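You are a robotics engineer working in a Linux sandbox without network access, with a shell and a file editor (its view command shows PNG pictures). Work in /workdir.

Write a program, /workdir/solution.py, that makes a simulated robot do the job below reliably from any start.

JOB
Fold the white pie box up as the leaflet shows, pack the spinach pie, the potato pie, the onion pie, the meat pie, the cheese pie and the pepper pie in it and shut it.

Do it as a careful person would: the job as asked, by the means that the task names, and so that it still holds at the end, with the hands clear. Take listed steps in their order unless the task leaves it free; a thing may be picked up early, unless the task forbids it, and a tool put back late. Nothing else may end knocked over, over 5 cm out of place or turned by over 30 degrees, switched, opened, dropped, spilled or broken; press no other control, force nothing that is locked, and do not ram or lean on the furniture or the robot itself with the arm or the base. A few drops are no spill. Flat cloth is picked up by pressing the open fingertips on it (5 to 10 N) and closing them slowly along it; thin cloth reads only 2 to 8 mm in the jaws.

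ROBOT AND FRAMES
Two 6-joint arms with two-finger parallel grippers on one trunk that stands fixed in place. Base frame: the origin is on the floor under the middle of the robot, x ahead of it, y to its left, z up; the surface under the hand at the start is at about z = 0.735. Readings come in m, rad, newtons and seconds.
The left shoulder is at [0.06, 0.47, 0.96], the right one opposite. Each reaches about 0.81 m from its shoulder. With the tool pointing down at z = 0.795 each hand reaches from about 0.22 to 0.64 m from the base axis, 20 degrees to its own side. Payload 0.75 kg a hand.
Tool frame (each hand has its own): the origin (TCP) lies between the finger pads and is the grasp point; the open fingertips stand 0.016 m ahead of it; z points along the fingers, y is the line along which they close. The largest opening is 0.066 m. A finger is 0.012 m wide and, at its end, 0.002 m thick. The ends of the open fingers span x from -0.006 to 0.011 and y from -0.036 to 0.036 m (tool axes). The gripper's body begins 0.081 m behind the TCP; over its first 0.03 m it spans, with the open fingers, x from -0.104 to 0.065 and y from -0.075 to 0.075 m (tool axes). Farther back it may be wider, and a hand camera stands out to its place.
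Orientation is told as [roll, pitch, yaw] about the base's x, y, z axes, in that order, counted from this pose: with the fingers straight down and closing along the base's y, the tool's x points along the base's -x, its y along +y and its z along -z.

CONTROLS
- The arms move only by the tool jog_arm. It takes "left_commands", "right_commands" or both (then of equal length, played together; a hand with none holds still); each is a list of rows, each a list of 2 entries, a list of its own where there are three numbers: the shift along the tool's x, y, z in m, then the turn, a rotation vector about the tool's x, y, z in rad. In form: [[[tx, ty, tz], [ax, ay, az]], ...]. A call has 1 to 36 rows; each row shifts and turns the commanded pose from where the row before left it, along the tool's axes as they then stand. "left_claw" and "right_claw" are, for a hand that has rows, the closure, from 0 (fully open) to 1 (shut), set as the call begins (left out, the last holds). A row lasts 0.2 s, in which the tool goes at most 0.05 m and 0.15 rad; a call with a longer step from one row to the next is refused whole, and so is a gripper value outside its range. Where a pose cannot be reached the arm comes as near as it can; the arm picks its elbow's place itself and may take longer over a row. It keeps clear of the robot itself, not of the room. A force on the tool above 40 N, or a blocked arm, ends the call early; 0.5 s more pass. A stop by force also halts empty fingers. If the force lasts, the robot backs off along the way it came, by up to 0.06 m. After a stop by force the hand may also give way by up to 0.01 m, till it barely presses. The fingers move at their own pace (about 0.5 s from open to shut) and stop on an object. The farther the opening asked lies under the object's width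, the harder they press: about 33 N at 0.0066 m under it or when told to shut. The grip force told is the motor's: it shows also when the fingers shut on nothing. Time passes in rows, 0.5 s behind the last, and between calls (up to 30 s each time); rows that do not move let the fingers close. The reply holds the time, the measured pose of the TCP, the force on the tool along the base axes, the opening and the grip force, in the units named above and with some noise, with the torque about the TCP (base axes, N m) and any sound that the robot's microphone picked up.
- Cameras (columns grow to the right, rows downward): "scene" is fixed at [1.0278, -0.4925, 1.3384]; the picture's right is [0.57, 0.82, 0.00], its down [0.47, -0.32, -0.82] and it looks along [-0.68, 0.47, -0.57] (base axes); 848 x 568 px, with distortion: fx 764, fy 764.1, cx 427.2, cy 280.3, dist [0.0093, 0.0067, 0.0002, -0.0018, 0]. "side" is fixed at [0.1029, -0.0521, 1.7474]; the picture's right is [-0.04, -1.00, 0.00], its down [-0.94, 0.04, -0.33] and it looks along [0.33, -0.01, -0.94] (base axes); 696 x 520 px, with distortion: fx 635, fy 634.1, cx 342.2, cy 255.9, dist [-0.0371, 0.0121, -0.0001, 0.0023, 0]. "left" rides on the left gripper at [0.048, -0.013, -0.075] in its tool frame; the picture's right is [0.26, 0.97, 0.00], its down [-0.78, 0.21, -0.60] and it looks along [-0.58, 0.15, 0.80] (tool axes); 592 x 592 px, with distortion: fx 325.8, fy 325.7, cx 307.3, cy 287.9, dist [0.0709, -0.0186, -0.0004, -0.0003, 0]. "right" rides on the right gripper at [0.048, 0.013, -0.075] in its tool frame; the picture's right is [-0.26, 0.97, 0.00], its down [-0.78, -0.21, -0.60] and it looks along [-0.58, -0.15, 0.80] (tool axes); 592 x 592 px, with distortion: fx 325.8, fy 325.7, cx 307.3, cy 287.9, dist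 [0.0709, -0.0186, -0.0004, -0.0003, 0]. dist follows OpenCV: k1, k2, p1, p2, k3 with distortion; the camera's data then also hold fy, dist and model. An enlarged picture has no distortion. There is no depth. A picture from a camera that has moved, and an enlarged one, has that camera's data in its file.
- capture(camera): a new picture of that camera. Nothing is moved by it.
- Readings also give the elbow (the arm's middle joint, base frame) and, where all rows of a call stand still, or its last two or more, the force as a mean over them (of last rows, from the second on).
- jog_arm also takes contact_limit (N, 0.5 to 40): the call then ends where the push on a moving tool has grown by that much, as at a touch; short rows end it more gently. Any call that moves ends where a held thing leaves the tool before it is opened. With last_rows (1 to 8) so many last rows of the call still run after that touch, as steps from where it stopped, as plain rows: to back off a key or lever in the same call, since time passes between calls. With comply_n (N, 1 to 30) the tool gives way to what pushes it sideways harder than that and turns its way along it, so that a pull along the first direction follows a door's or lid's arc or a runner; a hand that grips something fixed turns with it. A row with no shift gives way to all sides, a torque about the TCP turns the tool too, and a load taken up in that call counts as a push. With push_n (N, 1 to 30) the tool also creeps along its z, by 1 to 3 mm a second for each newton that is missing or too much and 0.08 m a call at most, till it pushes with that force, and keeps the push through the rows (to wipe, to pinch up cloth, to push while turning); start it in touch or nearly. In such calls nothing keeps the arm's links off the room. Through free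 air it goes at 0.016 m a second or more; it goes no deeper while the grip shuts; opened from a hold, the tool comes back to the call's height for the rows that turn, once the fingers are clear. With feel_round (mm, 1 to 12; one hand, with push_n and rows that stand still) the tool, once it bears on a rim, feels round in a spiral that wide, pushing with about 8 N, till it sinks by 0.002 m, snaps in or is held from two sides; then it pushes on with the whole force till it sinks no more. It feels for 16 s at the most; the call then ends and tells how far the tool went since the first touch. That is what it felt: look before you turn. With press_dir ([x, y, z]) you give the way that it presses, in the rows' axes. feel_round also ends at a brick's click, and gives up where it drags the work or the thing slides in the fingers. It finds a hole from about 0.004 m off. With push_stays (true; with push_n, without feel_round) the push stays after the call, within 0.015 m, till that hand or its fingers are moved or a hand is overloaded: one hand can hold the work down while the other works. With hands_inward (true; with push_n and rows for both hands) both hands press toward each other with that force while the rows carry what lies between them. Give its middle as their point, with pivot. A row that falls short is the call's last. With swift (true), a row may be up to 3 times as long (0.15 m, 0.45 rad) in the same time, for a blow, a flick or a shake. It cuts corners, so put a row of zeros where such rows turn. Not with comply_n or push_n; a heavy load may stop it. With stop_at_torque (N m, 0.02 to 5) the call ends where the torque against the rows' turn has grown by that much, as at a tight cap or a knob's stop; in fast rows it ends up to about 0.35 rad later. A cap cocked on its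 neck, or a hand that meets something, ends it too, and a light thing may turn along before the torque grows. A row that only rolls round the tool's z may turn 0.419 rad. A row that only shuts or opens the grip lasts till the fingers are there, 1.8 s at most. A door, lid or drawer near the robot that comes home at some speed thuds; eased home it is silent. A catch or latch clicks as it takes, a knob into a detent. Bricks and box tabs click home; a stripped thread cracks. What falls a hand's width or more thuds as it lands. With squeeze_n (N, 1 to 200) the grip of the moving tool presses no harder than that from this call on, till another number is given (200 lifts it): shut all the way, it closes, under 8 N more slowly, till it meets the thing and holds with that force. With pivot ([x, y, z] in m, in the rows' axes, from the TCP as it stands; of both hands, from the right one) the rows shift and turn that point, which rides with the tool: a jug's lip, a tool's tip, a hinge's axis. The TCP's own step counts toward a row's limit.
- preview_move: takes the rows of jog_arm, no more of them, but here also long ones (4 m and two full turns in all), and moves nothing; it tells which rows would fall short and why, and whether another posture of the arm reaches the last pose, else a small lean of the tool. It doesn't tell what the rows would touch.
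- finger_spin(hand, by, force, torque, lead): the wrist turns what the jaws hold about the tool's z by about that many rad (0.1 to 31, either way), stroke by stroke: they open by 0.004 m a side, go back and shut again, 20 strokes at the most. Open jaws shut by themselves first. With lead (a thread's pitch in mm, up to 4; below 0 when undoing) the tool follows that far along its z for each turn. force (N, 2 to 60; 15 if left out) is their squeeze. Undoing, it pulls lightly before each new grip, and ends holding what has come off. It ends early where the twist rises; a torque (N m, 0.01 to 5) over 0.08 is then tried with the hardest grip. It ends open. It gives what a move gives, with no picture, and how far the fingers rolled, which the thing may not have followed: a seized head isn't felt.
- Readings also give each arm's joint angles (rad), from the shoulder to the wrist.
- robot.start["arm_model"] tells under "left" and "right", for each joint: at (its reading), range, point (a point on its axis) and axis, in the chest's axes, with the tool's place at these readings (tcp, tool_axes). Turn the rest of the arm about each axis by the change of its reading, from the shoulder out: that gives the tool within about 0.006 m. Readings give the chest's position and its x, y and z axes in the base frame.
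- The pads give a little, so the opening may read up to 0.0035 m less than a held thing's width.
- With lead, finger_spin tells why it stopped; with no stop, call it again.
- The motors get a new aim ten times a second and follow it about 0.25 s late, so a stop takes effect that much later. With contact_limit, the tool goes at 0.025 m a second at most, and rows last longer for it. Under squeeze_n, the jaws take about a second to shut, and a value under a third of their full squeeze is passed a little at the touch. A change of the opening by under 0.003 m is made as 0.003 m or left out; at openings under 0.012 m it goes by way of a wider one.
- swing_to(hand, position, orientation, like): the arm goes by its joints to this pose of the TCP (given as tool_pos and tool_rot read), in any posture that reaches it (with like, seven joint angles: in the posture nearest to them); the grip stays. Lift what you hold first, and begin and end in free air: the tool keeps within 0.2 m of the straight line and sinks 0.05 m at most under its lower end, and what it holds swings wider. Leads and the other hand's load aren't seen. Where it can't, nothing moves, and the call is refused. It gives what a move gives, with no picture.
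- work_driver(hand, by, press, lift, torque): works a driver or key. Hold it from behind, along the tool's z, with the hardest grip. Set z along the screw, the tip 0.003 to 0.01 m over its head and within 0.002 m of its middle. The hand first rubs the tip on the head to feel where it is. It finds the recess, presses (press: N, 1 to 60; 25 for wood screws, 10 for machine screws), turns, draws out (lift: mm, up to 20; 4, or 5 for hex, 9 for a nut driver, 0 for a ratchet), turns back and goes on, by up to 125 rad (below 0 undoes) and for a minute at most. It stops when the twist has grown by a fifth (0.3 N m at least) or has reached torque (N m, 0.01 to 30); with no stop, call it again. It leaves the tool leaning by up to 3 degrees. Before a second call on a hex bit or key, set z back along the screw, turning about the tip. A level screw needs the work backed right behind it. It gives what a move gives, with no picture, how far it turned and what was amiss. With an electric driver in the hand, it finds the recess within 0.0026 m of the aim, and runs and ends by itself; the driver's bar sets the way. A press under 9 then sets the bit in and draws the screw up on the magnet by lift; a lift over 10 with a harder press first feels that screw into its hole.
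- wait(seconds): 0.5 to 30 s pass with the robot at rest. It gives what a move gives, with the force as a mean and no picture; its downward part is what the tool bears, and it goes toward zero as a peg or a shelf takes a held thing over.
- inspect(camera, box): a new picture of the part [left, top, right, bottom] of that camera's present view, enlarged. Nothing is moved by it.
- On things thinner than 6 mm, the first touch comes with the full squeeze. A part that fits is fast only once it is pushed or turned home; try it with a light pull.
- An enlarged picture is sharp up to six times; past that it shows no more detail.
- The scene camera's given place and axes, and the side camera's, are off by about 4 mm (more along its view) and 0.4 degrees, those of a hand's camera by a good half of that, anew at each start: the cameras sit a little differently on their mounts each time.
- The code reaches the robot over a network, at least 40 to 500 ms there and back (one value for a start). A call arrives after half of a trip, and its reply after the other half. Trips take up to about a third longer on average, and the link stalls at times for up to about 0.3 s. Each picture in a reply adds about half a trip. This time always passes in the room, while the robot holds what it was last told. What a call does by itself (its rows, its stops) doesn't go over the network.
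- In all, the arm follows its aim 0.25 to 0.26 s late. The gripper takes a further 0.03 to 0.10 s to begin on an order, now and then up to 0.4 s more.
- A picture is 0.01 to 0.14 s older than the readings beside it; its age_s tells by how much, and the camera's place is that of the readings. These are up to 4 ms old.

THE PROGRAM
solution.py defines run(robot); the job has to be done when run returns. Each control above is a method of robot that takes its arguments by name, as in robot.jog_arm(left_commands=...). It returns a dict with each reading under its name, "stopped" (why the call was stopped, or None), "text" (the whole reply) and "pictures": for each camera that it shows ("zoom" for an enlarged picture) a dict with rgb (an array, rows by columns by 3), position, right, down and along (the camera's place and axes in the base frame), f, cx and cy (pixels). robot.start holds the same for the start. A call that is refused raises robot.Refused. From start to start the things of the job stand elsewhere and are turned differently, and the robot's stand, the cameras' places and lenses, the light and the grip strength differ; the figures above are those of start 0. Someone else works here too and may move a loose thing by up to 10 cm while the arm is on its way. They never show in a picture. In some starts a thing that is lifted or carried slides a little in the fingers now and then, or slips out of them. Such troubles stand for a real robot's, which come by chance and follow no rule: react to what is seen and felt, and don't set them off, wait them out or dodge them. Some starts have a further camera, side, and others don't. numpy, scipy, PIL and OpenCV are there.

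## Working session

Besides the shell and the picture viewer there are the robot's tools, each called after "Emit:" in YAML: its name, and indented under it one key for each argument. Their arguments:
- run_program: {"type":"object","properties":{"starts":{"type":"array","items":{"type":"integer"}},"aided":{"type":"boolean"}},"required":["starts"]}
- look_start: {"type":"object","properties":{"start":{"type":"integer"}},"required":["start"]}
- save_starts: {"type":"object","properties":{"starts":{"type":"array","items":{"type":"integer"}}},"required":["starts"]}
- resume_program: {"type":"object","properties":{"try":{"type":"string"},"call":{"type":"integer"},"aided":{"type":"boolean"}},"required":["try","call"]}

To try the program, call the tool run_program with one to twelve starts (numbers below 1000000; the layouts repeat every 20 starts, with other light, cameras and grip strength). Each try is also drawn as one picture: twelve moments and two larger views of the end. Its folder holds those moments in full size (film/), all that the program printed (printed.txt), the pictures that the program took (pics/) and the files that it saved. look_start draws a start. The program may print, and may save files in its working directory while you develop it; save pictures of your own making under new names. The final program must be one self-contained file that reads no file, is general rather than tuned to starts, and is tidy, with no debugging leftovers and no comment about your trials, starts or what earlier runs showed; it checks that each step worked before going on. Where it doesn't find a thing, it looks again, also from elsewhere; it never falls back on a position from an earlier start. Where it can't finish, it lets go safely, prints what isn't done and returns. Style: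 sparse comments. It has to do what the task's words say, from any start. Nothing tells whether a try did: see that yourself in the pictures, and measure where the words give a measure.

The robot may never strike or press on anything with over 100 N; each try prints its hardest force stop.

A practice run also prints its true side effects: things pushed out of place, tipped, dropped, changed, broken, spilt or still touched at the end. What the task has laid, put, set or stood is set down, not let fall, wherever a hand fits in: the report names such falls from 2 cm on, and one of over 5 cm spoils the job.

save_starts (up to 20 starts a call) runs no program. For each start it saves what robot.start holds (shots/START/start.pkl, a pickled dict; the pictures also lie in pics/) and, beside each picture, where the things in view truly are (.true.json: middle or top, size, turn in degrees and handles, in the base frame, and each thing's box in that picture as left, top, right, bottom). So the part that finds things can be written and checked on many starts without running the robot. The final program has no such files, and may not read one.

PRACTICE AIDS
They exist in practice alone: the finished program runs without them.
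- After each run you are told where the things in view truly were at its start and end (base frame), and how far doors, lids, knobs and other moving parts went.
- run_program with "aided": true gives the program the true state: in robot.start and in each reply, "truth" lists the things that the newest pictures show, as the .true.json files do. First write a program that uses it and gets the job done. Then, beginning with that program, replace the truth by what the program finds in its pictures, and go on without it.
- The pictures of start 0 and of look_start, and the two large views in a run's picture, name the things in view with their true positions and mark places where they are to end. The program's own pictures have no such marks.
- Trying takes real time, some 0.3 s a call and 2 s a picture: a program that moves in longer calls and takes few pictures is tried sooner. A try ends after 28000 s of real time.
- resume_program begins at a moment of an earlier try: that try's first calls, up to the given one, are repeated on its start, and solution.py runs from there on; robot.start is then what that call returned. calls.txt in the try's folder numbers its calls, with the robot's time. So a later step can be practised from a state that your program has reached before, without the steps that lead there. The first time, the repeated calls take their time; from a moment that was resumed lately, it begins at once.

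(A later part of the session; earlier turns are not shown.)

```bash
cd /workdir && cat src/d_arm.py src/f_job.py
```

```text
STIFFNESS = np.array([140.0, 265.0, 227.0, 10.0, 37.0, 10.0])


# By how much a joint trails its aim: a bias, its friction, and the growth of both with the hand's reach.
LAG = np.array([[0, 2.3, 0, 0], [-8, 20, -48, 26], [0, 6.7, 0, 0], [0, 3, 0, 0], [0, 3.8, 0, 0], [0, 3, 0, 0]]) / 1000
LAG_SPREAD = np.array([[1.5, 0.6, 0, 0], [5, 1.5, 20, 4], [4, 0.7, 15, 0], [8, 0.5, 0, 0], [4, 0.6, 0, 0], [8, 0.5, 0, 0]]) / 1000


class Trouble(Exception):
    pass


class Arm:
    """One arm: its command, what it reads, where it truly is, and the friction by which it trails."""

    def __init__(self, name, start):
        self.name = name
        self.chain = Chain(start['arm_model'][name], np.array(start['chest position']))
        self.offset, self.base, self.hand = np.zeros(6), np.eye(4), np.eye(4)
        self.lag, self.lag_cov = LAG.copy(), np.array([np.diag(s) ** 2 for s in LAG_SPREAD])
        self.heading, self.touch = np.zeros(6), TIP * EZ
        self.take(start)
        self.cmd, self.q_cmd, self.q_goal = self.read.copy(), self.q.copy(), self.q.copy()
        self.mount = inv(self.read) @ View(start['pictures'][name]).T

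    def take(self, reply):
        self.read = pose(reply[self.name + '_tool_pos'],
                         Rot.from_euler('xyz', reply[self.name + '_tool_rot']).as_matrix() @ DOWN)
        self.q = self.chain.ik(self.read, np.array(reply[self.name + '_joint angles'])[self.chain.keep])[0]
        self.opening = reply[self.name + '_opening']

    def true(self, q):
        return self.base @ self.chain.fk(q + self.offset) @ self.hand

    @property
    def at(self):
        return self.true(self.q)

    @property
    def goal(self):
        return self.true(self.q_goal)

    @property
    def camera(self):
        return self.at @ self.mount

    def set_errors(self, x):
        self.offset, self.base, self.hand = x[:6], pose(x[6:9], rotv(x[9:12])), pose(x[12:15], rotv(x[15:18]))

    def solve(self, T, q):
        q, miss = self.chain.ik(inv(self.base) @ T @ inv(self.hand), q + self.offset)
        return q - self.offset, miss

    def posture(self, T):
        """Joint angles for a pose with the elbow up and the wrist bent down; None if there are none."""
        for twist, roll in product((0.0, 1.4, -1.4), (0.0, 2.0, -2.0)):
            q, miss = self.solve(T, np.array([0.7, 0.6, 1.4, twist, 1.0, roll]))
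            if miss < 0.001 and q[4] > 0:
                return q
        return None

    def joints(self, path):
        """Joint angles along a path of true poses."""
        out, q = [], self.q_goal
        for T in path:
            q, miss = self.solve(T, q)
            if miss > 0.004:
                raise Trouble(f'the {self.name} hand cannot reach {T[:3, 3].round(3).tolist()} {q.round(2).tolist()}')
            out.append(q)
        return out

    def aims(self, qs, forces):
        """Joint aims that lead each moving joint by its friction, and by the force that the fingertips are to give."""
        out = []
        for q, force in zip(qs, forces):
            self.heading = np.clip(self.heading + (q - self.q_goal) / 0.001, -1, 1)
            self.q_goal, self.force = q, np.asarray(force, float)
            T, J = self.chain.jac(q)
            give = J.T @ np.r_[force, np.cross(T[:3, :3] @ self.touch, force)] / STIFFNESS
            if force[2] < -1:
                self.heading[1:3] = np.sign(give[1:3])
            out.append(q + (self.lag * self.lag_terms(J)).sum(1) + give)
        return out

    def lag_terms(self, J):
        reach = -J[2, 1] - 0.48
        return np.c_[np.ones(6), self.heading, np.full(6, reach), self.heading * reach]

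    def learn(self):
        """Updates the friction estimate after a move through free air."""
        for j, h in enumerate(self.lag_terms(self.chain.jac(self.q)[1])):
            P = self.lag_cov[j] + np.diag([LAG_SPREAD[j, 0] * 0.35, 0, 0, 0]) ** 2
            noise = 0.002 if abs(self.moved[j]) > 0.003 else 0.002 + self.lag[j, 1]
            gain = P @ h / (h @ P @ h + noise ** 2)
            self.lag[j] += gain * np.clip(self.q_cmd[j] - self.q[j] - h @ self.lag[j], -0.03, 0.03)
            self.lag_cov[j] = P - np.outer(gain, h @ P)


def padded(items, count):
    return items + [items[-1]] * (count - len(items))


class Rig:
    """Both arms, moved in true poses."""

    def __init__(self, robot):
        self.robot = robot
        self.left, self.right = Arm('left', robot.start), Arm('right', robot.start)
        self.arms = (self.left, self.right)
        self.reply = robot.start

    def take(self, reply):
        self.reply = reply
        for arm in self.arms:
            arm.take(reply)

    def play(self, joints, claws=None, forces=None, free=True, rest=1, **options):
        """Plays lists of joint angles, one a row, for one arm or both."""
        count = max(len(qs) for qs in joints.values())
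        aims, before = {}, {arm: arm.q for arm in joints}
        for arm, qs in joints.items():
            push = list(np.reshape((forces or {}).get(arm, np.zeros(3)), (-1, 3)))
            aims[arm] = [arm.q_cmd] + arm.aims(padded(qs, count + rest), padded(push, count + rest))
        rows = {arm: [] for arm in joints}
        for i in range(count + rest):
            parts = 1
            for arm, qs in aims.items():
                D = inv(arm.chain.fk(qs[i])) @ arm.chain.fk(qs[i + 1])
                parts = max(parts, np.linalg.norm(D[:3, 3]) / 0.045, np.linalg.norm(logr(D[:3, :3])) / 0.135)
            parts = int(np.ceil(parts))
            for arm, qs in aims.items():
                for k in range(parts):
                    arm.q_cmd = qs[i] + (qs[i + 1] - qs[i]) * (k + 1) / parts
                    T = arm.chain.fk(arm.q_cmd)
                    D, arm.cmd = inv(arm.cmd) @ T, T
                    rows[arm].append([D[:3, 3].tolist(), logr(D[:3, :3]).tolist()])
        for first in range(0, max(len(r) for r in rows.values()), 36):
            call = {arm.name + '_commands': r[first:first + 36] for arm, r in rows.items()}
            call.update({arm.name + '_claw': float(c) for arm, c in (claws or {}).items()})
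            self.take(self.robot.jog_arm(**call, **options))
            if 'out of reach' in self.reply['text']:
                log('short:', self.reply['text'][:300])
            if self.reply['stopped']:
                log('stopped:', str(self.reply['stopped'])[:120])
                if 'force' in str(self.reply['stopped']) and 'contact_limit' not in options:
                    raise Trouble('a hand ran into something')
                for arm in joints:
                    arm.cmd, arm.q_cmd, arm.q_goal = arm.read.copy(), arm.q.copy(), arm.q.copy()
                    arm.lag_cov[:, 0, 0] += 0.006 ** 2
                return False
        if free and not forces:
            for arm in joints:
                arm.moved = arm.q - before[arm]
                arm.learn()
        return True

    def follow(self, paths, **options):
        return self.play({arm: arm.joints(path) for arm, path in paths.items()}, **options)

    def go(self, arm, *stops, step=0.03, claw=None, force=None, **options):
        """Moves one hand in straight lines through the given poses."""
        path, T = [], arm.goal
        for stop in stops:
            path += line(T, stop, step, min(0.12, step * 8))
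            T = stop
        return self.follow({arm: path}, claws=None if claw is None else {arm: claw},
                           forces=None if force is None else {arm: force}, **options)

    def swing(self, goals, claws=None, rest=1):
        """Moves hands to poses by their joints; for free air."""
        ends = {arm: arm.posture(T) for arm, T in goals.items()}
        for arm, q in ends.items():
            if q is None:
                raise Trouble(f'the {arm.name} hand cannot reach {np.round(goals[arm][:3, 3], 3)}')
        n = max(int(np.max(np.abs(q - arm.q_goal) / [0.06, 0.06, 0.08, 0.12, 0.12, 0.12])) + 1 for arm, q in ends.items())
        return self.play({arm: list(np.linspace(arm.q_goal, q, n + 1)[1:]) for arm, q in ends.items()}, claws, rest=rest)

    def settle(self, arm, T, within=0.0012, tries=3):
        for _ in range(tries):
            if np.linalg.norm(arm.at[:3, 3] - T[:3, 3]) < within:
                break
            arm.q_goal = arm.q.copy()
            self.go(arm, T, step=0.01)

    def grip(self, arm, claw, rows=3, **options):
        return self.play({arm: [arm.q_goal] * rows}, claws={arm: claw}, free=False, rest=0, **options)

    def picture(self, name):
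        return View(self.robot.capture(camera=name)['pictures'][name])


FINGER = np.array([0.0031, 0.0, TIP])
PARK = {'left': pose([0.33, 0.36, 0.98], aim(-40, 0)), 'right': pose([0.33, -0.33, 0.98], aim(40, 0))}




def finger_points(opening, length=0.06):
    """Points on the edges of both fingers, in the tool's frame."""
    t = np.arange(0, length, 0.002)
    return np.vstack([np.c_[x, s * y, TIP - t] for s in (-1, 1) for x in (-0.0016 - 0.357 * t, 0.0079 + 0.2 * t)
                      for y in (opening / 2 + 0.096 * t, opening / 2 + 0.002 + 0.44 * t)])


def lowest_point(R, opening):
    """The middle of the fingertips' lowest edge."""
    P = finger_points(opening, 0.001)
    height = P @ R[2]
    return P[height < height.min() + 0.0005].mean(0)


class Job:
    def __init__(self, robot):
        self.rig = Rig(robot)
        self.left, self.right = self.rig.arms
        self.fixed = {name: View(p) for name, p in robot.start['pictures'].items() if name in ('scene', 'side')}
        self.survey = Survey(self.rig.arms)
        self.state, self.held = {}, {}

    @property
    def box(self):
        return placed(self.state)['floor']

    def lies_at(self, T):
        self.state.update(x=T[0, 3], y=T[1, 3], yaw=np.degrees(yaw_of(T)))

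    def calibrate(self):
        rig, survey = self.rig, self.survey
        views = [View(p) for p in rig.robot.start['pictures'].values()]
        self.lies_at(find_blank([(v, v.T) for v in views], TABLE)[0])
        survey.moved(self.box)
        for arm, s, other in ((self.left, 1, self.right), (self.right, -1, self.left)):
            rig.swing({other: PARK[other.name]})
            seen = []
            x0, y0 = min(self.box[0, 3], 0.45), self.box[1, 3] if s > 0 else min(self.box[1, 3] - 0.04, 0.0)
            for x, y, z, heading, lean, roll in ((-0.09, 0.02, 0.95, -15, 5, 0), (-0.06, 0.07, 0.88, -10, 15, 0),
                                                 (-0.02, 0.02, 0.86, -50, 20, -100), (0.03, -0.03, 0.87, -70, 25, -160),
                                                 (0.05, 0.0, 0.86, -70, 30, -30), (-0.02, 0.0, 0.86, -90, 25, 0),
                                                 (-0.06, 0.08, 0.87, -125, 20, 20)):
                rig.swing({arm: pose([x0 + x, y0 + y * s, z], aim(heading * s, lean, roll * s))}, rest=2)
                view = rig.picture(arm.name)
                seen.append(view)
                if len(seen) == 1:
                    arm.mount = fit_mount(seen, inv(arm.read) @ view.T, arm.opening)
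                    guess = find_blank([(view, arm.camera)], TABLE)[0]
                else:
                    guess = survey.box
                if survey.add(arm, view, guess, (30, 20, 12, 8, 5, 4, 3)) is not None:
                    rms = survey.solve()
                    log(arm.name, len(survey.shots), round(rms, 2), survey.places[-1] * [1000, 1000, 57.3])
            arm.mount = fit_mount(seen, arm.mount, arm.opening)
            survey.solve()
            log(arm.name, survey.errors[arm] * 1000)
        self.lies_at(survey.box)

    def tip(self, u, v, z, R, point=FINGER):
        """The tool pose that puts a point of the fingers at (u, v) on the box and z over the table, in mm."""
        R = self.box[:3, :3] @ R
        return pose(apply(self.box, [u / 1000, v / 1000, z / 1000 - CARD / 2]) - R @ point, R)

    def where(self, arm, point=FINGER):
        return (apply(inv(self.box), apply(arm.at, point)) + [0, 0, CARD / 2]) * 1000

    def move(self, *changes, pace=1.0, **options):
        """Takes the box through the given states; each hand that holds a panel goes with it."""
        paths = {arm: [] for arm in self.held}
        for change in changes:
            start, frames = self.state, placed(self.state)
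            now = {arm: inv(frames[panel]) @ (paths[arm][-1] if paths[arm] else arm.goal)
                   for arm, (panel, _) in self.held.items()}

            def hands(s):
                frames = placed(between(start, change, s))
                return {arm: frames[panel] @ blend(now[arm], local, s) for arm, (panel, local) in self.held.items()}
            probes = [hands(s) for s in np.linspace(0, 1, 5)]
            count = max(sum(len(line(a[arm], b[arm], 0.003, 0.022)) for a, b in zip(probes, probes[1:])) for arm in paths)
            count = int(np.ceil(count / 5 / pace))
            for i in range(count):
                for arm, T in hands((i + 1) / count).items():
                    paths[arm].append(T)
            self.state = between(start, change, 1)
        return self.rig.follow(paths, free=False, **options)

    def clasp(self, name, along, radius, skew=0.0, flip=1):
        """A tool pose on a panel: the fingers on both faces, pointing at its crease from radius mm."""
        R = rotv(EZ * np.radians(skew)) @ np.c_[-flip * EY, flip * EZ, -EX]
        return crease(name, along) @ pose(EX * radius / 1000 - R @ FINGER, R)

    def take(self, arm, name, local, bent=0.0, opening=0.052, standoff=0.055, via=(), look=True):
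        """Grips a panel by its faces, which bends it by the given angle."""
        def stops():
            F = placed(self.state)[name]
            end = F @ turn_about(*PANELS[name][1], np.radians(bent)) @ local
            astride = pose(apply(F @ local, FINGER) - apply(end, FINGER)) @ end
            away = F[:3, :3] @ local[:3, 2] * -standoff
            return pose(away) @ astride, pose(away * 0.8) @ astride, astride, end
        rig = self.rig
        for stop in via:
            rig.swing({arm: stop}, rest=0)
        rig.swing({arm: stops()[0]}, claws={arm: 1 - opening / 0.066})
        if look:
            self.look(arm, f'take {name}')
        rig.go(arm, *stops()[1:3], step=0.015)
        rig.go(arm, stops()[3], claw=1, free=False, rest=2)
        log('take', name, arm.opening)
        self.state[name], self.held[arm] = self.state.get(name, 0.0) + bent, (name, local)

    def against(self, name, state, R, along, radius, opening=0.0, level=False):
        """The tool pose in which a fingertip, radius mm from a panel's crease, touches its outer face."""
        F = placed(state)[name]
        spot = apply(F @ crease(name, along), EX * radius / 1000)
        T = pose(spot - R @ (FINGER + EY * opening / 2), R)
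        fingers = finger_points(opening)
        fingers = fingers[fingers[:, 1] >= 0] if opening else fingers
        way = F[:3, 2] * [1, 1, not level]
        for _ in range(3):
            P = apply(inv(F) @ T, fingers)
            depth = P[_inside(PANELS[name][2], P[:, :2], 0.001), 2].max(initial=-0.004) + CARD / 2
            T = pose(-way * depth / (way @ way)) @ T
        return T

    def let_go(self, arm, opening=0.03, standoff=0.055):
        del self.held[arm]
        self.rig.grip(arm, 1 - opening / 0.066, rows=2)
        self.rig.go(arm, back(arm.goal, standoff), step=0.018)

    def press(self, spots, force, opening=0.03):
        """Sets fingertips on the flat card, at (u, v, tool axes) for each hand, and presses."""
        rig = self.rig
        at = {arm: self.tip(u, v, 3, self.box[:3, :3].T @ R, lowest_point(R, opening)) for arm, (u, v, R) in spots.items()}
        rig.swing({arm: up(T, 0.075) for arm, T in at.items()}, claws={arm: 1 - opening / 0.066 for arm in at})
        rig.follow({arm: line(arm.goal, up(T, 0.012), 0.022) + line(up(T, 0.012), T, 0.005) for arm, T in at.items()}, free=False)
        rig.follow({arm: [T] * 2 for arm, T in at.items()}, forces={arm: -EZ * force for arm in at})

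    def lift(self, *arms):
        self.rig.follow({arm: line(arm.goal, up(arm.goal, 0.08), 0.022) for arm in arms}, free=False)

    def drag(self, x, y):
        """Slides the flat blank square to a new place under the fingertips of both hands."""
        spots = {self.right: (-40, -130, aim(50, 15)), self.left: (30, 170, aim(-35, 10))}
        self.press(spots, 6)
        local = {arm: apply(inv(self.box), arm.goal[:3, 3]) for arm in spots}
        goal = flat_pose(x, y, 0)
        way = line(self.box, goal, 0.014, 0.045)
        pull = 3 * unit(goal[:3, 3] - self.box[:3, 3] + 1e-9) - 6 * EZ
        self.rig.follow({arm: [pose(apply(B, local[arm]), spots[arm][2]) for B in way] for arm in spots},
                        forces={arm: pull for arm in spots})
        self.lies_at(goal)
        self.lift(*spots)
```

```bash
cd /workdir && cat src/g_fold.py src/x_dev.py src/x_exp.py; cat go.sh res.sh build.sh
```

```text
STATION = dict(x=0.41, y=0.055, yaw=0.0, rise=0.0)
SET = 0.575
FOLD = 146


class Folding(Job):
    def take_lip(self, edge):
        rig, arm = self.rig, self.left
        self.drag(STATION['x'], edge - 0.322)
        rig.swing({self.right: PARK['right'], arm: self.tip(0, 290, 110, aim(-90, 10))}, claws={arm: 0.4})
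        B = flatlook(self, arm)
        if B is not None:
            self.lies_at(B)
        self.take(arm, 'lip', self.clasp('lip', 0, 11, flip=-1), bent=12, opening=0.04,
                  via=[self.tip(0, 390, 90, aim(-90, 65, -90))], look=False)
        self.move(dict(back=5.5, lid=5.5, lip=2))

    def raise_side(self, s):
        arm, name = self.right, ('side', s)
        level, tilted = dict(STATION, roll=0, back=5.5, lid=5.5, lip=2), dict(STATION, back=0, lid=0, lip=0)
        if s > 0:
            self.move(dict(STATION, x=0.43, roll=15), dict(tilted, x=0.425, roll=30), dict(x=0.345, roll=75))
            self.take(arm, name, self.clasp(name, -70, 22, -17, 1), bent=12)
            self.move({**tilted, name: 60, 'x': 0.35, 'roll': 75}); self.move({name: FOLD, 'x': 0.413, 'roll': 40})
            peek(self, 'folded', (50, 0, 0), 0.2)
            self.rig.robot.wait(seconds=4)
            self.move({name: FOLD * SET, 'x': 0.373, 'roll': 62})
            self.let_go(arm)
            self.rig.swing({arm: pose([0.33, -0.2, 0.98], aim(40, 10))})
            peek(self, 'off', (50, 0, 0), 0.2)
            self.move(dict(x=0.425, roll=30), dict(level, x=0.42))
        else:
            self.move(dict(tilted, x=0.42, roll=-30), dict(x=0.42, roll=-58))
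            self.take(arm, name, self.clasp(name, -74, 27, 20, -1), bent=12)
            self.move({**tilted, name: 60, 'x': 0.42, 'roll': -30}); self.move({**level, name: 110, 'x': 0.39}); self.move({name: FOLD - 2, 'x': 0.375})
            peek(self, 'folded', (-50, 0, 0), 0.2)
            self.rig.robot.wait(seconds=4)
            self.move({name: FOLD * SET, **STATION})
            self.let_go(self.left, 0.02, 0.06)
            self.state.update(back=0, lid=0, lip=0)
            self.lift(self.left)
            self.let_go(arm)
            peek(self, 'off', (0, 80, 0), 0.3)

    def push_ear(self, arm, name, R, to=165, radius=30, height=17):
        rig, side = self.rig, ('side', name[1])
        start, wall = self.state.get(name, 0.0), self.state[side]
        path = []
        for angle in np.linspace(start - 18, to, 18):
            give = 4 * max(0, angle - 90) / 75
            state = {**self.state, name: angle, side: wall - give}
            path.append(self.against(name, state, self.box[:3, :3] @ R, name[1] * (91.5 + height), radius, level=True))
        rig.swing({arm: up(path[0], 0.06)}, claws={arm: 1}, rest=0)
        rig.go(arm, path[0], step=0.02, rest=0)
        rig.follow({arm: path}, free=False)
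        peek(self, f'{name}', (60 * name[1], 100 if name[0] == 'heel' else -100, 0), 0.13)
        rig.robot.wait(seconds=4)
        rig.follow({arm: path[:-10:-1] + line(path[-9], up(path[-9], 0.06), 0.02)}, free=False)
        self.state[name] = to * SET
        peek(self, 'off', (60 * name[1], 100 if name[0] == 'heel' else -100, 0), 0.13)

    def square(self, arm, name, R):
        end = self.against(name, {**self.state, name: 97}, self.box[:3, :3] @ R, -70, 22, level=True)
        start = pose(self.box[:3, 0] * name[1] * 0.028) @ end
        self.rig.go(arm, up(start, 0.05), start, step=0.025, rest=0)
        self.rig.go(arm, end, step=0.006, free=False)
        peek(self, 'square', (60 * name[1], -100, 0), 0.13)
        self.rig.go(arm, start, up(start, 0.05), step=0.02, free=False, rest=0)
        self.state[name] = 82

    def fold_ears(self):
        left, right = self.left, self.right
        self.rig.swing({left: self.tip(20, 170, 110, aim(-60, 22))}, rest=0)
        self.press({right: (0, -30, aim(88, 38))}, 8, 0.066)
        self.push_ear(left, ('heel', 1), aim(-60, 22), radius=33)
        self.push_ear(left, ('heel', -1), aim(-85, 22), radius=33)
        self.lift(right)
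        self.look(left, 'heels')
        checkpoint(self, 'c')

    def fold_front_ears(self):
        left, right = self.left, self.right
        self.rig.swing({right: self.tip(0, -150, 110, aim(60, 20))})
        self.press({left: (0, 35, aim(-90, 35))}, 8, 0.066)
        self.push_ear(right, ('ear', 1), aim(70, 28), 142, radius=37)
        self.square(right, ('side', 1), aim(70, 28))
        self.push_ear(right, ('ear', -1), aim(85, 20), 142, radius=35)
        self.lift(left)
        self.look(right, 'ears')

    def raise_front(self):
        left, right, wall = self.left, self.right, ('side', -1)
        self.rig.swing({right: self.tip(-55, -200, 120, aim(95, 30, 90))}, rest=0)
        self.take(left, wall, self.clasp(wall, 52, 18, -28, 1), bent=82 - self.state[wall], opening=0.04)
        self.move({**STATION, 'y': 0.08, 'roll': -25, wall: 88})
        peek(self, 'tilted', (-50, -100, 0), 0.2)
        self.take(right, 'inner', self.clasp('inner', -50, 17, 5, 1), bent=35, opening=0.04, standoff=0.045)
        peek(self, 'taken', (-50, -100, 0), 0.2)
        self.move({**STATION, 'roll': 0, wall: 91, 'front': 50, 'inner': 5}, {'front': 88, 'inner': 0})
        peek(self, 'up', (-50, -100, 0), 0.2)
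        self.rig.robot.wait(seconds=3)
        self.move({'front': 55})
        self.let_go(right, 0.03, 0.04)
        peek(self, 'off', (-50, -100, 0), 0.2)


    def roll_front(self):
        rig, arm, left = self.rig, self.right, self.left

        def push(front, bend, lean, opening, radius=27):
            state = {**self.state, 'front': front, 'top': bend / 2, 'inner': bend / 2}
            return self.against('inner', state, self.box[:3, :3] @ aim(90, lean, 90), -40, radius, opening)
        rig.follow({left: [left.goal] * 2}, forces={left: -8 * EZ})
        start = push(self.state['front'] - 4, 0, 40, 0.04, 36)
        start = pose(self.box[:3, :3] @ [0, -0.012, 0]) @ start
        rig.go(arm, up(start, 0.05), start, claw=1 - 0.04 / 0.066)
        peek(self, 'start', (-30, -100, 0), 0.15)
        path = [push(f, 0, 40 - (f - 40) / 10, 0.04, 36 - (f - 40) / 5.5) for f in np.linspace(self.state['front'], 90, 6)]
        rig.follow({arm: path}, free=False)
        peek(self, 'front', (-30, -100, 0), 0.15)
        rig.follow({arm: [push(90, b, 35 - b / 20, 0.04) for b in np.linspace(15, 100, 6)]}, free=False)
        peek(self, 'b100', (-30, -100, 0), 0.15)
        for bend, lean, opening in ((135, 24, 0.03), (160, 12, 0.02), (180, 0, 0.007)):
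            rig.go(arm, push(90, bend, lean, opening), step=0.005, claw=1 - opening / 0.066 if bend < 180 else 1, free=False, rest=2)
            peek(self, f'b{bend} {arm.opening}', (-30, -100, 0), 0.15)
        log(arm.opening)


import pickle, base64, json, time
from PIL import Image
LOG = open('log.txt', 'w')
np.set_printoptions(suppress=True, precision=1, linewidth=200)


def log(*a):
    print(*a, file=LOG, flush=True)


class Counted:
    def __init__(self, robot, n=0):
        self.robot, self.n, self.start, self.Refused, self.truth = robot, n, robot.start, robot.Refused, {}

    def __getattr__(self, name):
        def call(**kw):
            r = getattr(self.robot, name)(**kw)
            self.n += 1
            for t in r.get('truth') or []:
                self.truth[t['name'].replace('white pie box', '').strip()] = dict(t, n=self.n)
            heard = [l for l in r['text'].splitlines() if any(w in l.lower() for w in ('sound', 'hear', 'click', 'thud', 'crack'))]
            if heard:
                log('#', self.n, heard)
            return r
        return call


def checkpoint(job, name):
    robot, job.rig.robot = job.rig.robot, None
    reply, job.rig.reply = job.rig.reply, None
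    for v in job.fixed.values():
        v.rgb = None
    pickle.dump((robot.n, flatten(job)), open(f'ck_{name}.pkl', 'wb'))
    job.rig.robot, job.rig.reply = robot, reply
    log('CHECKPOINT', name, robot.n)


def flatten(job):
    import io

    class P(pickle.Pickler):
        def persistent_id(self, o):
            return o.__name__ if isinstance(o, type) and globals().get(o.__name__) is o and o.__name__ in OWN else None
    f = io.BytesIO()
    P(f, 2).dump(job)
    return f.getvalue()


OWN = ('Job', 'Folding', 'Rig', 'Arm', 'Chain', 'View', 'Survey', 'Tracker')


def restore(robot, text):
    import io

    class U(pickle.Unpickler):
        def persistent_load(self, name):
            return globals()[name]
    n, blob = pickle.loads(base64.b64decode(text))
    job = U(io.BytesIO(blob)).load()
    job.rig.robot = Counted(robot, n); job.rig.reply = robot.start or {'right_grip_force': 0, 'left_grip_force': 0}
    if not hasattr(job, 'state'):
        B = job.__dict__['box']; job.state = dict(x=B[0, 3], y=B[1, 3], yaw=np.degrees(yaw_of(B))); job.held = {}
    for a in job.rig.arms:
        if a.lag.shape[1] == 2:
            old, a.lag, a.lag_cov = a.lag, LAG.copy(), np.array([np.diag(s) ** 2 for s in LAG_SPREAD])
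            a.lag[:, 0] = old[:, 0]
            a.touch = TIP * EZ
    return job


def peek(job, tag, centre=(0, 0, 0), span=0.2, cam='side'):
    """Enlarged picture round a point of the box, and the true angles."""
    r = job.rig.robot
    v = job.fixed[cam]
    Q = apply(inv(v.T), apply(job.box, np.array(centre) / 1000))
    c, w = v.pixels(Q), v.f[0] * span / Q[2]
    box = [int(max(0, c[0] - w)), int(max(0, c[1] - w * .75)), int(min(v.size[0], c[0] + w)), int(min(v.size[1], c[1] + w * .75))]
    im = r.inspect(camera=cam, box=box)['pictures']['zoom']['rgb'].copy()
    now = {k: t['now'] for k, t in r.truth.items() if 'now' in t and t['n'] == r.n and abs(t['now']) > 0.4}
    b = r.truth.get('', {})
    cv2.putText(im, f'{r.n} {tag}', (5, 22), 0, 0.7, (0, 255, 0), 2)
    Image.fromarray(im).save(f'peek_{r.n:04d}.jpg', quality=88)
    if b:
        log('@', r.n, tag, short({k: v for k, v in truestate(job).items() if isinstance(k, str) and k in 'x y yaw' or any(NAMES.get(n) == k and t['n'] == r.n for n, t in r.truth.items())}), 'z', round(b['centre'][2] * 1000 - job.box[2, 3] * 1000), 'tilt', b['tilt'])


TRACE = []
_take = Rig.take


def _traced(self, reply):
    _take(self, reply)
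    for a in self.arms:
        TRACE.append((self.robot.n if hasattr(self.robot, 'n') else 0, a.name, a.q_cmd.copy(), a.q.copy(), a.chain.jac(a.q)[1],
                      np.r_[reply.get(a.name + '_mean force', reply[a.name + '_ft_force']), reply[a.name + '_wrist_torque']]))


Rig.take = _traced


def run(robot):
    try:
        experiment(robot)
    except Exception:
        import traceback
        log(traceback.format_exc())
        print('EXC')
    pickle.dump(TRACE, open('trace.pkl', 'wb'))


def handpeek(job, arm, tag, centre, span=0.03):
    if not hasattr(job, 'lens'):
        job.lens = {}
    if arm.name not in job.lens:
        job.lens[arm.name] = View(job.rig.robot.capture(camera=arm.name)['pictures'][arm.name])
    v = job.lens[arm.name]
    v.T, v.rgb = arm.camera, None
    job.fixed[arm.name] = v
    peek(job, tag, centre, span, arm.name)
    del job.fixed[arm.name]




def wforce(arm, K=np.eye(4)):
    T, J = arm.chain.jac(arm.q)
    tau = STIFFNESS * (arm.q_cmd - arm.q - (arm.lag * arm.lag_terms(J)).sum(1))
    r = T[:3, :3] @ arm.touch
    A = J.T @ np.vstack([np.eye(3), np.cross(r, np.eye(3)).T])
    W = np.array([1 / .4, 1 / 4., 1 / 1.5, 1 / .05, 1 / .15, 1 / .05])
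    return K[:3, :3].T @ np.linalg.lstsq(A * W[:, None], tau * W, rcond=None)[0]


def wtorque(arm, K=np.eye(4)):
    """Moment that the wrist gives about its centre."""
    T, J = arm.chain.jac(arm.q)
    tau = STIFFNESS * (arm.q_cmd - arm.q - (arm.lag * arm.lag_terms(J)).sum(1))
    return (K[:3, :3].T @ np.linalg.solve(J[3:, 3:].T, tau[3:]) * 100).round()


NAMES = {'front wall': 'front', 'wall top': 'top', 'inner wall': 'inner', 'back wall': 'back', 'lid': 'lid', 'lid flap': 'lip'}
for _s, _n in ((-1, 'left'), (1, 'right')):
    NAMES.update({_n + ' side': ('side', _s), _n + ' front ear': ('ear', _s), _n + ' back ear': ('heel', _s), _n + ' lid wing': ('wing', _s)})


def short(state):
    return ' '.join(f"{k if isinstance(k, str) else k[0] + '-+'[k[1] > 0]}={v * (1000 if k in ('x', 'y') else 1):.{1 if k in ('x', 'y', 'yaw') else 0}f}" for k, v in state.items() if abs(v) > 1.5 or k in ('x', 'y', 'yaw'))


def truestate(job):
    r = job.rig.robot
    t = r.truth['']
    state = {NAMES[k]: v['now'] for k, v in r.truth.items() if k in NAMES}
    state.update(x=t['centre'][0], y=t['centre'][1], yaw=t['yaw'])
    axes = [np.array(v['axis']) for k, v in r.truth.items() if v['n'] == r.n and k in ('front wall', 'wall top', 'inner wall', 'back wall', 'lid', 'lid flap')]
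    if axes:
        a = axes[0] * np.sign(axes[0][0])
        if t['tilt'] < 5:
            state['yaw'] = (np.degrees(np.arctan2(a[1], a[0])) + t['yaw']) / 2
    return state


def truebox(job):
    job.state = {**job.state, 'roll': 0, 'pitch': 0, **truestate(job)}


def snap(job, arm, tag=''):
    """Hand picture kept with its true camera pose and the true state, for work on the vision."""
    v = job.rig.picture(arm.name)
    r = job.rig.robot
    now = {k: t['now'] for k, t in r.truth.items() if 'now' in t}
    pickle.dump(dict(rgb=v.rgb, f=v.f, c=v.c, dist=v.dist, camera=arm.camera, at=arm.at, opening=arm.opening, box=job.box, state=dict(job.state), now=now,
                     truth=r.truth.get(''), arm=arm.name, tag=tag), open(f'snap_{r.n:04d}.pkl', 'wb'))
    return v




def flatlook(job, arm, reaches=(20, 12, 8, 5, 4, 3)):
    v = snap(job, arm, 'flat')
    C, (P, _, _), share = fit_flat(v, inv(arm.camera) @ job.box, reaches)
    B = arm.camera @ C
    log('look', arm.name, B[:3, 3] * 1000, np.degrees(logr(B[:3, :3])), round(share, 2), len(P))
    return B


def _look(job, arm, tag=''):
    snap(job, arm, tag)
    r = job.rig.robot
    if '' not in r.truth:
        return
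    t = r.truth['']
    new = truestate(job)
    if t['tilt'] > 5:
        key = 'roll' if abs(job.state.get('roll', 0)) > abs(job.state.get('pitch', 0)) else 'pitch'
        new[key] = t['tilt'] * np.sign(job.state[key])
    job.state = {**job.state, **new, 'rise': 0}
    job.state['rise'] = max(0, t['centre'][2] - job.box[2, 3] - 0.001)
    log('look', r.n, tag, short(job.state), round(job.state['rise'] * 1000))


Job.look = _look


def experiment(robot):
    job = self = restore(robot, STATE); job.__class__ = Folding; rig = job.rig
    arm, left = self.right, self.left

    def see(tag):
        handpeek(self, left, f'{tag} {arm.opening}', (62, -90, 8), 0.028); log('   ', wforce(arm), rig.reply['right_grip_force'], self.where(arm))
    T0 = arm.goal
    job.let_go(left, 0.025, 0.04)
    rig.swing({left: self.tip(45, 40, 30, aim(-90, 25, 0))}, claws={left: 0})
    job.look(left, 'caged')
    checkpoint(job, 'watch')
    see('pinched')
    rig.grip(arm, 1 - 0.014 / 0.066)
    see('14')
    rig.grip(arm, 1 - 0.010 / 0.066)
    see('10')
    rig.grip(arm, 1)
    see('shut')
    for f in (15, 30):
        rig.go(arm, T0, force=-f * EZ, rest=3)
        see(f'push {f}')
#!/bin/bash
cd /workdir; ./build.sh "$@"; python3 dry.py 2>&1 | grep -E "^tight|^#|line .* in [a-z_]+$|Trouble:|dry ok|Error" | grep -v "dry.py" | tail -${N:-25}
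#!/bin/bash
cd /workdir; tail -n ${N:-80} $(ls -d runs/* | tail -1)/log.txt | cut -c1-260; python3 show.py "$@"
#!/bin/bash
# build.sh [checkpoint.pkl]
cd /workdir; cat src/[a-w]_*.py src/x_dev.py > solution.py
if [ -n "$1" ]; then echo "STATE='$(base64 -w0 $1)'" >> solution.py; python3 -c "import pickle;print('call',pickle.load(open('$1','rb'))[0])"; fi
cat ${2:-src/x_exp.py} >> solution.py; python3 -m py_compile solution.py
```

```bash
cd /workdir && cat src/c_see.py src/e_cal.py; cat tools.py show.py dry.py clear.py kin.py; ls runs | tail -20; ls runs/054*
```

```text
def edge_peaks(strength, steps):
    """Sub-pixel place and height of the strongest response in each row."""
    k = np.clip(strength.argmax(1), 1, strength.shape[1] - 2)
    i = np.arange(len(k))
    a, b, c = strength[i, k - 1], strength[i, k], strength[i, k + 1]
    shift = np.clip(0.5 * (a - c) / np.minimum(a - 2 * b + c, -1e-6), -1, 1)
    return steps[k] + shift * (steps[1] - steps[0]), b


def finger_edges(opening):
    """Points on the outline that the fingers show to their own camera, and the outline's direction there."""
    pts, along = [], []
    near, far = np.array([0.0079, opening / 2, TIP]), np.array([-0.0016, opening / 2, TIP])
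    for s in (-1, 1):
        for start, way, spread, flip in ((near, -EX, np.linspace(0.0015, 0.008, 7), 1),
                                         (far, np.array([-0.357, 0.096, -1]), np.linspace(0.002, 0.035, 12), 1),
                                         (near + 0.0031 * EY, np.array([0.201, 0.438, -1]),
                                          np.linspace(0.002, 0.025, 10), -1)):
            pts += [(start + way * t) * [1, s, 1] for t in spread]
            along += [way * [1, s, 1] * flip * s] * len(spread)
    return np.array(pts), np.array(along)


def fit_mount(views, mount, opening):
    """Corrects the camera's place on the hand by where the open fingers appear."""
    P, along = finger_edges(opening)
    X, t = inv(mount), np.zeros(3)
    images = [cv2.GaussianBlur(v.rgb[..., 0].astype(np.float32), (0, 0), 0.7) for v in views]
    for reach in (22, 14, 8, 4, 3):
        px = views[0].pixels(apply(X, P + t))
        d = views[0].pixels(apply(X, P + t + along * 0.0005)) - px
        n = np.c_[-d[:, 1], d[:, 0]] / np.linalg.norm(d, axis=1)[:, None]
        steps = np.arange(-reach - 1, reach + 1.1, 0.5)
        found = []
        for image in images:
            profile = np.minimum(sample(image, px[:, None] + steps[:, None] * n[:, None]), 200)
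            rise = (profile[:, 4:] - profile[:, :-4]) * (profile[:, :-4].min(1, keepdims=True) < 80)
            found.append(edge_peaks(rise * np.clip((130 - profile[:, :-4]) / 30, 0, 1), steps[2:-2]))

        def misfit(x):
            moved = ((views[0].pixels(apply(X, P + x)) - px) * n).sum(1)
            return np.r_[np.concatenate([(moved - at)[height > 20] for at, height in found]), x / 0.01]
        t = least_squares(misfit, t, loss='cauchy', f_scale=max(0.4, reach / 6), x_scale=0.001).x
    return pose(-t) @ mount


def card_votes(view, camera, P):
    """+1 where the points P look like white card, -1 where like wood, 0 where hidden or unseen."""
    Q = apply(inv(camera), P)
    px = view.pixels(Q)
    rgb = sample(cv2.GaussianBlur(view.rgb, (0, 0), 1), px).astype(np.float32) + 4
    vote = np.clip((0.72 - np.log(rgb[..., 0] / rgb[..., 2])) / 0.2, -1, 1)
    lit = np.where(vote > 0, np.clip((rgb[..., 1] - 85) / 30, 0, 1), np.clip((rgb[..., 0] - 65) / 25, 0, 1))
    return vote * lit * (view.within(px) & (Q[..., 2] > 0.03))


def find_blank(views, table):
    """Rough place of the flat blank from (view, camera pose) pairs, and how well it matches (0 to 1)."""
    cell, half = 0.005, 80
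    xs, ys = np.arange(-0.25, 1.1, cell), np.arange(-0.7, 0.85, cell)
    P = np.stack(list(np.meshgrid(xs, ys)) + [np.full((len(ys), len(xs)), table + CARD)], -1)
    votes = np.clip(sum(card_votes(v, T, P) for v, T in views), -1, 1).astype(np.float32)
    best = (-1.0, None)
    for yaw in np.radians(np.arange(-180, 180, 3)):
        R = rotv(EZ * yaw)[:2, :2]
        shape = np.zeros((2 * half + 1,) * 2, np.uint8)
        for _, _, outline in PANELS.values():
            cv2.fillConvexPoly(shape, np.round((outline @ R.T / cell + half) * 16).astype(np.int32), 1, shift=4)
        disc = cv2.getStructuringElement(cv2.MORPH_ELLIPSE, (11, 11))
        ring, core = cv2.dilate(shape, disc) - shape, cv2.erode(shape, disc)
        kernel = (shape - 0.7 * core - ring).astype(np.float32)
        _, score, _, (i, j) = cv2.minMaxLoc(cv2.matchTemplate(votes, kernel, cv2.TM_CCORR))
        score /= np.abs(kernel).sum()
        if score > best[0]:
            best = (score, pose([xs[i + half], ys[j + half], table + CARD / 2], rotv(EZ * yaw)))
    return best[1], best[0]


FLAT_POINTS = np.vstack([np.c_[p[cut], np.full(cut.sum(), CARD / 2)] for p, _, cut in EDGES.values()])
FLAT_NORMALS = np.vstack([np.c_[n[cut], np.zeros(cut.sum())] for _, n, cut in EDGES.values()])


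def image_normals(view, Q, along, outward):
    px = view.pixels(Q)
    d = view.pixels(Q + 0.0005 * along) - px
    n = np.c_[d[:, 1], -d[:, 0]] / (np.linalg.norm(d, axis=1)[:, None] + 1e-9)
    return px, n * np.where(((view.pixels(Q + 0.0005 * outward) - px) * n).sum(1) < 0, -1, 1)[:, None]


def fit_flat(view, C, reaches=(40, 30, 20, 12, 8, 5, 4, 3)):
    """Fits C, the flat blank's pose in the camera's frame, to its outline; also gives the matched edge points."""
    image = cv2.GaussianBlur(view.rgb.astype(np.float32), (0, 0), 0.7)
    for reach in reaches:
        Q = apply(C, FLAT_POINTS)
        px, n = image_normals(view, Q, np.cross(EZ, FLAT_NORMALS) @ C[:3, :3].T, FLAT_NORMALS @ C[:3, :3].T)
        steps = np.arange(-reach - 3, reach + 3.1, 0.5)
        profile = sample(image, px[:, None] + steps[:, None] * n[:, None])
        beyond = profile[:, np.minimum(np.arange(len(steps) - 4) + 10, len(steps) - 1)]
        wood = (beyond[..., 0] > (55 if reach > 5 else 42)) & (beyond[..., 0] > 1.45 * beyond[..., 2])
        drop = (profile[:, :-4, 2] - profile[:, 4:, 2]) * (1 - 0.3 * np.abs(steps[2:-2]) / reach)
        at, height = edge_peaks(drop * (wood | (reach < 6) & (beyond[..., 0] > 60)), steps[2:-2])
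        target = px + at[:, None] * n
        ok = (height > 22) & view.within(target, 4) & view.within(px, 4) & (Q[:, 2] > 0.03)
        P, target, n = FLAT_POINTS[ok], target[ok], n[ok]

        def misfit(x):
            moved = view.pixels(apply(pose(x[:3], rotv(x[3:])) @ C, P))
            return np.r_[((moved - target) * n).sum(1), x[:3] * (reach * 100 if reach > 8 else 50), x[3:] * 10]
        fit = least_squares(misfit, np.zeros(6), loss='cauchy', f_scale=max(0.6, reach / 5),
                            x_scale=[0.001] * 3 + [0.005] * 3, max_nfev=15)
        C = pose(fit.x[:3], rotv(fit.x[3:])) @ C
    good = np.abs(fit.fun[:-6]) < 1.0
    return C, (P[good], target[good], n[good]), good.mean() if len(good) else 0.0


ERROR_SPREAD = np.array([0.03, 0.03, 0.03, 0.07, 0.07, 0.07] + [0.006] * 3 + [0.008] * 3 + [0.0004] * 3 + [0.004] * 3)


def flat_pose(x, y, yaw):
    return pose([x, y, TABLE + CARD / 2], rotv(EZ * yaw))


def yaw_of(T):
    return np.arctan2(T[1, 0], T[0, 0])


class Survey:
    """Finds the arms' errors, and the blank's place, from the hands' pictures of the flat blank."""

    def __init__(self, arms):
        self.arms = arms
        self.errors = {arm: np.zeros(len(ERROR_SPREAD)) for arm in arms}
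        self.places, self.shots = [], []

    def moved(self, box):
        self.places.append(np.array([box[0, 3], box[1, 3], yaw_of(box)]))

    @property
    def box(self):
        return flat_pose(*self.places[-1])

    def add(self, arm, view, guess, reaches):
        """Takes a picture in if the outline fits it; gives the blank's pose in the camera's frame, or None."""
        C, (P, target, n), share = fit_flat(view, inv(arm.camera) @ guess, reaches)
        if share < 0.85 or len(P) < 80:
            return None

        def misfit(x):
            return ((view.pixels(apply(C @ pose(x[:3], rotv(x[3:])), P)) - target) * n).sum(1)
        J = np.array([misfit(1e-5 * e) - misfit(-1e-5 * e) for e in np.eye(6)]).T / 2e-5
        centre = apply(inv(C), np.zeros(3))
        A = np.block([[np.eye(3), np.cross(np.eye(3), centre).T * -1], [np.zeros((3, 3)), np.eye(3)]])
        cov = np.linalg.inv(J.T @ J + np.eye(6)) + A @ np.diag([0.0005] * 3 + [0.002] * 3) ** 2 @ A.T
        self.shots.append((arm, arm.q.copy(), len(self.places) - 1, C, np.linalg.cholesky(np.linalg.inv(cov)).T))
        return C

    def solve(self):
        size = len(ERROR_SPREAD)

        def unpack(x):
            for i, arm in enumerate(self.arms):
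                self.errors[arm] = x[i * size:(i + 1) * size] * ERROR_SPREAD
                arm.set_errors(self.errors[arm])
            return x[2 * size:].reshape(-1, 3)

        def misfit(x):
            places = unpack(x)
            out = [x[:2 * size], (places - self.places).ravel()]
            for arm, q, place, C, weight in self.shots:
                D = inv(arm.true(q) @ arm.mount @ C) @ flat_pose(*places[place])
                out.append(weight @ np.r_[D[:3, 3], logr(D[:3, :3])])
            return np.concatenate(out)
        x = np.r_[np.concatenate([self.errors[arm] / ERROR_SPREAD for arm in self.arms]), np.ravel(self.places)]
        fit = least_squares(misfit, x, loss='soft_l1', f_scale=2.5, x_scale='jac', max_nfev=15)
        self.places = list(unpack(fit.x))
        return np.sqrt(np.mean(fit.fun[len(x):] ** 2))
import pickle, json, numpy as np, cv2
from PIL import Image
def load(s): return pickle.load(open(f'/workdir/shots/{s}/start.pkl','rb'))
def truth(s):
    import glob
    out={}
    for f in glob.glob(f'/workdir/shots/{s}/pics/*.true.json'):
        for t in json.load(open(f))['things']: out[t['name']]=t
    return out
def montage(ims, cols, path, w=None):
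    ims=[np.asarray(i) for i in ims]
    if w: ims=[cv2.resize(i,(w,int(i.shape[0]*w/i.shape[1])),interpolation=cv2.INTER_AREA) for i in ims]
    H=max(i.shape[0] for i in ims);W=max(i.shape[1] for i in ims)
    rows=(len(ims)+cols-1)//cols
    out=np.zeros((rows*H,cols*W,3),np.uint8)
    for k,i in enumerate(ims):
        if i.ndim==2: i=np.dstack([i]*3)
        out[(k//cols)*H:(k//cols)*H+i.shape[0],(k%cols)*W:(k%cols)*W+i.shape[1]]=i[...,:3]
    Image.fromarray(out).save(path)
def loadpic(path):
    j=json.load(open(path.replace('.png','.json')))
    p={k:(np.array(v) if isinstance(v,list) else v) for k,v in j.items()}
    p['rgb']=np.array(Image.open(path).convert('RGB'))
    return p
def project(p,P):
    P=np.asarray(P,float); d=P-p['position']
    z=d@p['along']; x=d@p['right']/z; y=d@p['down']/z
    if p.get('dist') is not None:
        k1,k2,p1,p2,k3=p['dist']; r2=x*x+y*y; f=1+k1*r2+k2*r2*r2+k3*r2**3
        x,y=x*f+2*p1*x*y+p2*(r2+2*x*x), y*f+p1*(r2+2*y*y)+2*p2*x*y
    return np.stack([p['f']*x+p['cx'],p.get('fy',p['f'])*y+p['cy']],-1)
def ortho(p,c,yaw,z,ur,vr,res):
    a=np.radians(yaw); ex=np.array([np.cos(a),np.sin(a),0]); ey=np.array([-np.sin(a),np.cos(a),0])
    u=np.arange(ur[0],ur[1],res); v=np.arange(vr[0],vr[1],res)
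    V,U=np.meshgrid(v,u)
    P=np.array([c[0],c[1],z])+U[...,None]*ex+V[...,None]*ey
    q=project(p,P).astype(np.float32)
    return cv2.remap(p['rgb'],q[...,0],q[...,1],cv2.INTER_CUBIC)
import sys,glob; sys.path.insert(0,'/workdir')
from tools import *
d=sorted(glob.glob('/workdir/runs/*'))[-1] if len(sys.argv)<2 or sys.argv[1]=='-' else sorted(glob.glob(f'/workdir/runs/{sys.argv[1]}*'))[-1]
fs=sorted(glob.glob(d+'/peek_*.jpg')); print(d,len(fs))
if len(sys.argv)>2: fs=eval('fs['+sys.argv[2]+']')
cols=int(sys.argv[3]) if len(sys.argv)>3 else (3 if len(fs)<=9 else 4)
if fs: montage([Image.open(f) for f in fs],cols,'/workdir/pics/m0.png',w=min(1200//cols,400))
# kinematic dry run of an experiment that starts from a checkpoint
import os,sys,runpy,numpy as np
os.makedirs('/tmp/dry',exist_ok=True); os.chdir('/tmp/dry')
src=open('/workdir/solution.py').read()
G={'__name__':'sol'}; exec(compile(src,'solution.py','exec'),G)
class Fake:
    Refused=Exception; start={}; n=0; rows=0
    def reply(self):
        r={'t':0,'text':'','stopped':None,'pictures':{'zoom':{'rgb':np.zeros((30,40,3),np.uint8)}}}
        for a in JOB.rig.arms:
            T=a.chain.fk(a.q_goal); q=np.zeros(7); q[a.chain.keep]=a.q_goal
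            r[a.name+'_tool_pos']=T[:3,3]; r[a.name+'_tool_rot']=G['Rot'].from_matrix(T[:3,:3]@G['DOWN']).as_euler('xyz')
            r[a.name+'_joint angles']=q; r[a.name+'_opening']=self.op.get(a.name,a.opening)
            r[a.name+'_ft_force']=np.zeros(3); r[a.name+'_grip_force']=0; r[a.name+'_wrist_torque']=np.zeros(3)
        return r
    op={}
    def jog_arm(self,**k):
        self.n+=1; self.rows+=max(len(k.get(h+'_commands',[])) for h in('left','right'))
        for h in('left','right'):
            if h+'_claw' in k: self.op[h]=0.066*(1-k[h+'_claw']) if k[h+'_claw']<1 else 0.002
        return self.reply()
    def wait(self,**k): return self.reply()
    def capture(self,**k): return self.reply()
    def inspect(self,**k): return self.reply()
_r=G['restore']
def restore(robot,text):
    global JOB
    JOB=_r(robot,text); return JOB
G['restore']=restore
G['truebox']=G['log']=lambda *a:None; G['checkpoint']=lambda *a:None
G['peek']=G['handpeek']=G['snap']=lambda *a,**k:None
G['flatlook']=lambda *a,**k:None; G['Job'].look=lambda *a,**k:None
sys.path.insert(0,'/workdir'); import clear
_m=G['Job'].move
def move(self,*ch,**k):
    global MOVE
    MOVE=(dict(self.state),ch); r=_m(self,*ch,**k); MOVE=None; return r
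MOVE=None; G['Job'].move=move
_p=G['Rig'].play
def play(self,joints,claws=None,*a,**k):
    n=max(len(q) for q in joints.values()); worst={}
    ops={m:(0.066*(1-claws[m]) if claws and m in claws else m.opening) for m in self.arms}
    prev={m:m.q_goal for m in self.arms}; jump=0
    for i in range(n):
        qs={m:(joints[m][min(i,len(joints[m])-1)] if m in joints else m.q_goal) for m in self.arms}
        jump=max(jump,*[np.abs(qs[m]-prev[m]).max() for m in qs]); prev=qs
        st=JOB.state if not MOVE else G['between'](MOVE[0],MOVE[1][0],(i+1)/n) if len(MOVE[1])==1 else None
        for key,v in clear.check(G,JOB,qs,ops,st).items(): worst[key]=min(worst.get(key,9),v)
    bad={key:round(v*1000) for key,v in worst.items() if v<0.011}
    if jump>0.3: bad['jump']=round(jump,2)
    if bad:
        fr=sys._getframe(1); where=[]
        while fr and fr.f_code.co_name!='<module>':
            if fr.f_code.co_name not in('follow','go','swing','grip','settle','move'): where.append(f'{fr.f_code.co_name}:{fr.f_lineno}')
            fr=fr.f_back
        print('tight',' '.join(where[:2]),bad)
    return _p(self,joints,claws,*a,**k)
G['Rig'].play=play
f=Fake(); G['experiment'](f); print('dry ok',f.n,'calls',f.rows,'rows')
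# clearance model for planning (dev only)
import numpy as np
def boxpts(x,y,z,n=4):
    g=np.array(np.meshgrid(np.linspace(*x,n),np.linspace(*y,n),np.linspace(*z,n))).reshape(3,-1).T
    return g/1000
BODY=[((-35,30),(-75,75),(-125,-81)),((30,65),(-32,32),(-125,-68)),((-104,-30),(-25,25),(-160,-85)),((-35,35),(-35,35),(-235,-125))]
BODYP=np.vstack([boxpts(*b,5) for b in BODY])
def fingerpts(o,t0=0):
    P=[]
    for s in(-1,1):
        for t in np.r_[np.arange(t0,30,4),np.arange(30,98,10)]:
            w=min(t,60)
            for x in (-1.6-.357*w,3,7.9+.2*w):
                for y in (o*500+.096*min(t,40),o*500+2+.44*min(t,75)): P.append((x,s*y,16-t))
    return np.array(P)/1000
def dbox(P,b):
    lo,hi=np.array(b).T/1000
    d=np.maximum(lo-P,P-hi); return np.linalg.norm(np.maximum(d,0),axis=1)+np.minimum(d.max(1),0)
def armpts(G,a,q,o):
    T=a.true(q); pts=a.chain.frames(q+a.offset)[1]
    w=G['apply'](T,[0,0,-.2]); e=pts[2]
    return T,G['apply'](T,BODYP),G['apply'](T,fingerpts(o)),np.linspace(w,e,7)
PLAT=((-300,190),(-700,700),(780,833)); TAB=((210,900),(-900,470),(700,735)); TRAY=((280,700),(-400,-150),(730,765))
def stand(P): return np.where((P[:,1]<.40)&(P[:,1]>-.17),(0.575+0.45*(P[:,2]-.735)-P[:,0])*.9,1)
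def check(G,job,qs,ops,st):
    out={}; D={a:armpts(G,a,qs[a],ops[a]) for a in job.rig.arms}
    for a,(T,B,F,L) in D.items():
        n=a.name[0]; A=np.vstack([B,F])
        out[n+'plat']=min(dbox(A,PLAT).min(),dbox(L,PLAT).min()-.035); out[n+'tab']=dbox(B,TAB).min(); d=dbox(F,TAB).min(); out[n+'FINGERTABLE']=d if d<.002 else 1
        out[n+'tray']=dbox(A,TRAY).min(); out[n+'stand']=min(stand(A).min(),stand(L).min()-.035)
        q=qs[a]; out[n+'sing']=abs(q[4])/10-.015; out[n+'lim']=min((q-a.chain.range[:,0]).min(),(a.chain.range[:,1]-q).min())/4
        if st is None: continue
        fr=G['placed'](st); P=np.vstack([G['apply'](fr[k],np.c_[e[0][::2],np.zeros(len(e[0][::2]))]) for k,e in G['EDGES'].items()])
        Q=G['apply'](G['inv'](T),P); out[n+'box']=min(dbox(Q,b).min() for b in BODY)
    (T1,B1,F1,L1),(T2,B2,F2,L2)=D.values()
    d=1
    for (T,_,_,_),(_,B,F,L) in ((D[job.left],D[job.right]),(D[job.right],D[job.left])):
        I=G['inv'](T)
        for b in BODY: d=min(d,dbox(G['apply'](I,np.vstack([B,F])),b).min(),dbox(G['apply'](I,L),b).min()-.035)
    out['hands']=min(d,np.linalg.norm(F1[:,None]-F2[None],axis=2).min(),np.linalg.norm(L1[:,None]-L2[None],axis=2).min()-.07)
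    return out
import numpy as np,sys,os
os.makedirs('/tmp/dry',exist_ok=True); os.chdir('/tmp/dry')
G={'__name__':'sol'}; exec(compile(open('/workdir/solution.py').read(),'solution.py','exec'),G); globals().update({k:v for k,v in G.items() if not k.startswith('__')})
class F: start={}; Refused=Exception
job=restore(F(),STATE); L,Rr=job.left,job.right
np.set_printoptions(precision=2)
035_start13
036_start13
037_start13
038_start13
039_start13
040_start13
041_start13
042_start13
043_start13
044_start13
045_start13
046_start13
047_start13
048_start13
049_start13
050_start13
051_start13
052_start13
053_start13
054_start13
calls.txt
ck_watch.pkl
film
film.png
log.txt
peek_0162.jpg
peek_0164.jpg
peek_0166.jpg
peek_0168.jpg
peek_0170.jpg
pics
printed.txt
snap_0160.pkl
solution.py
trace.pkl
```

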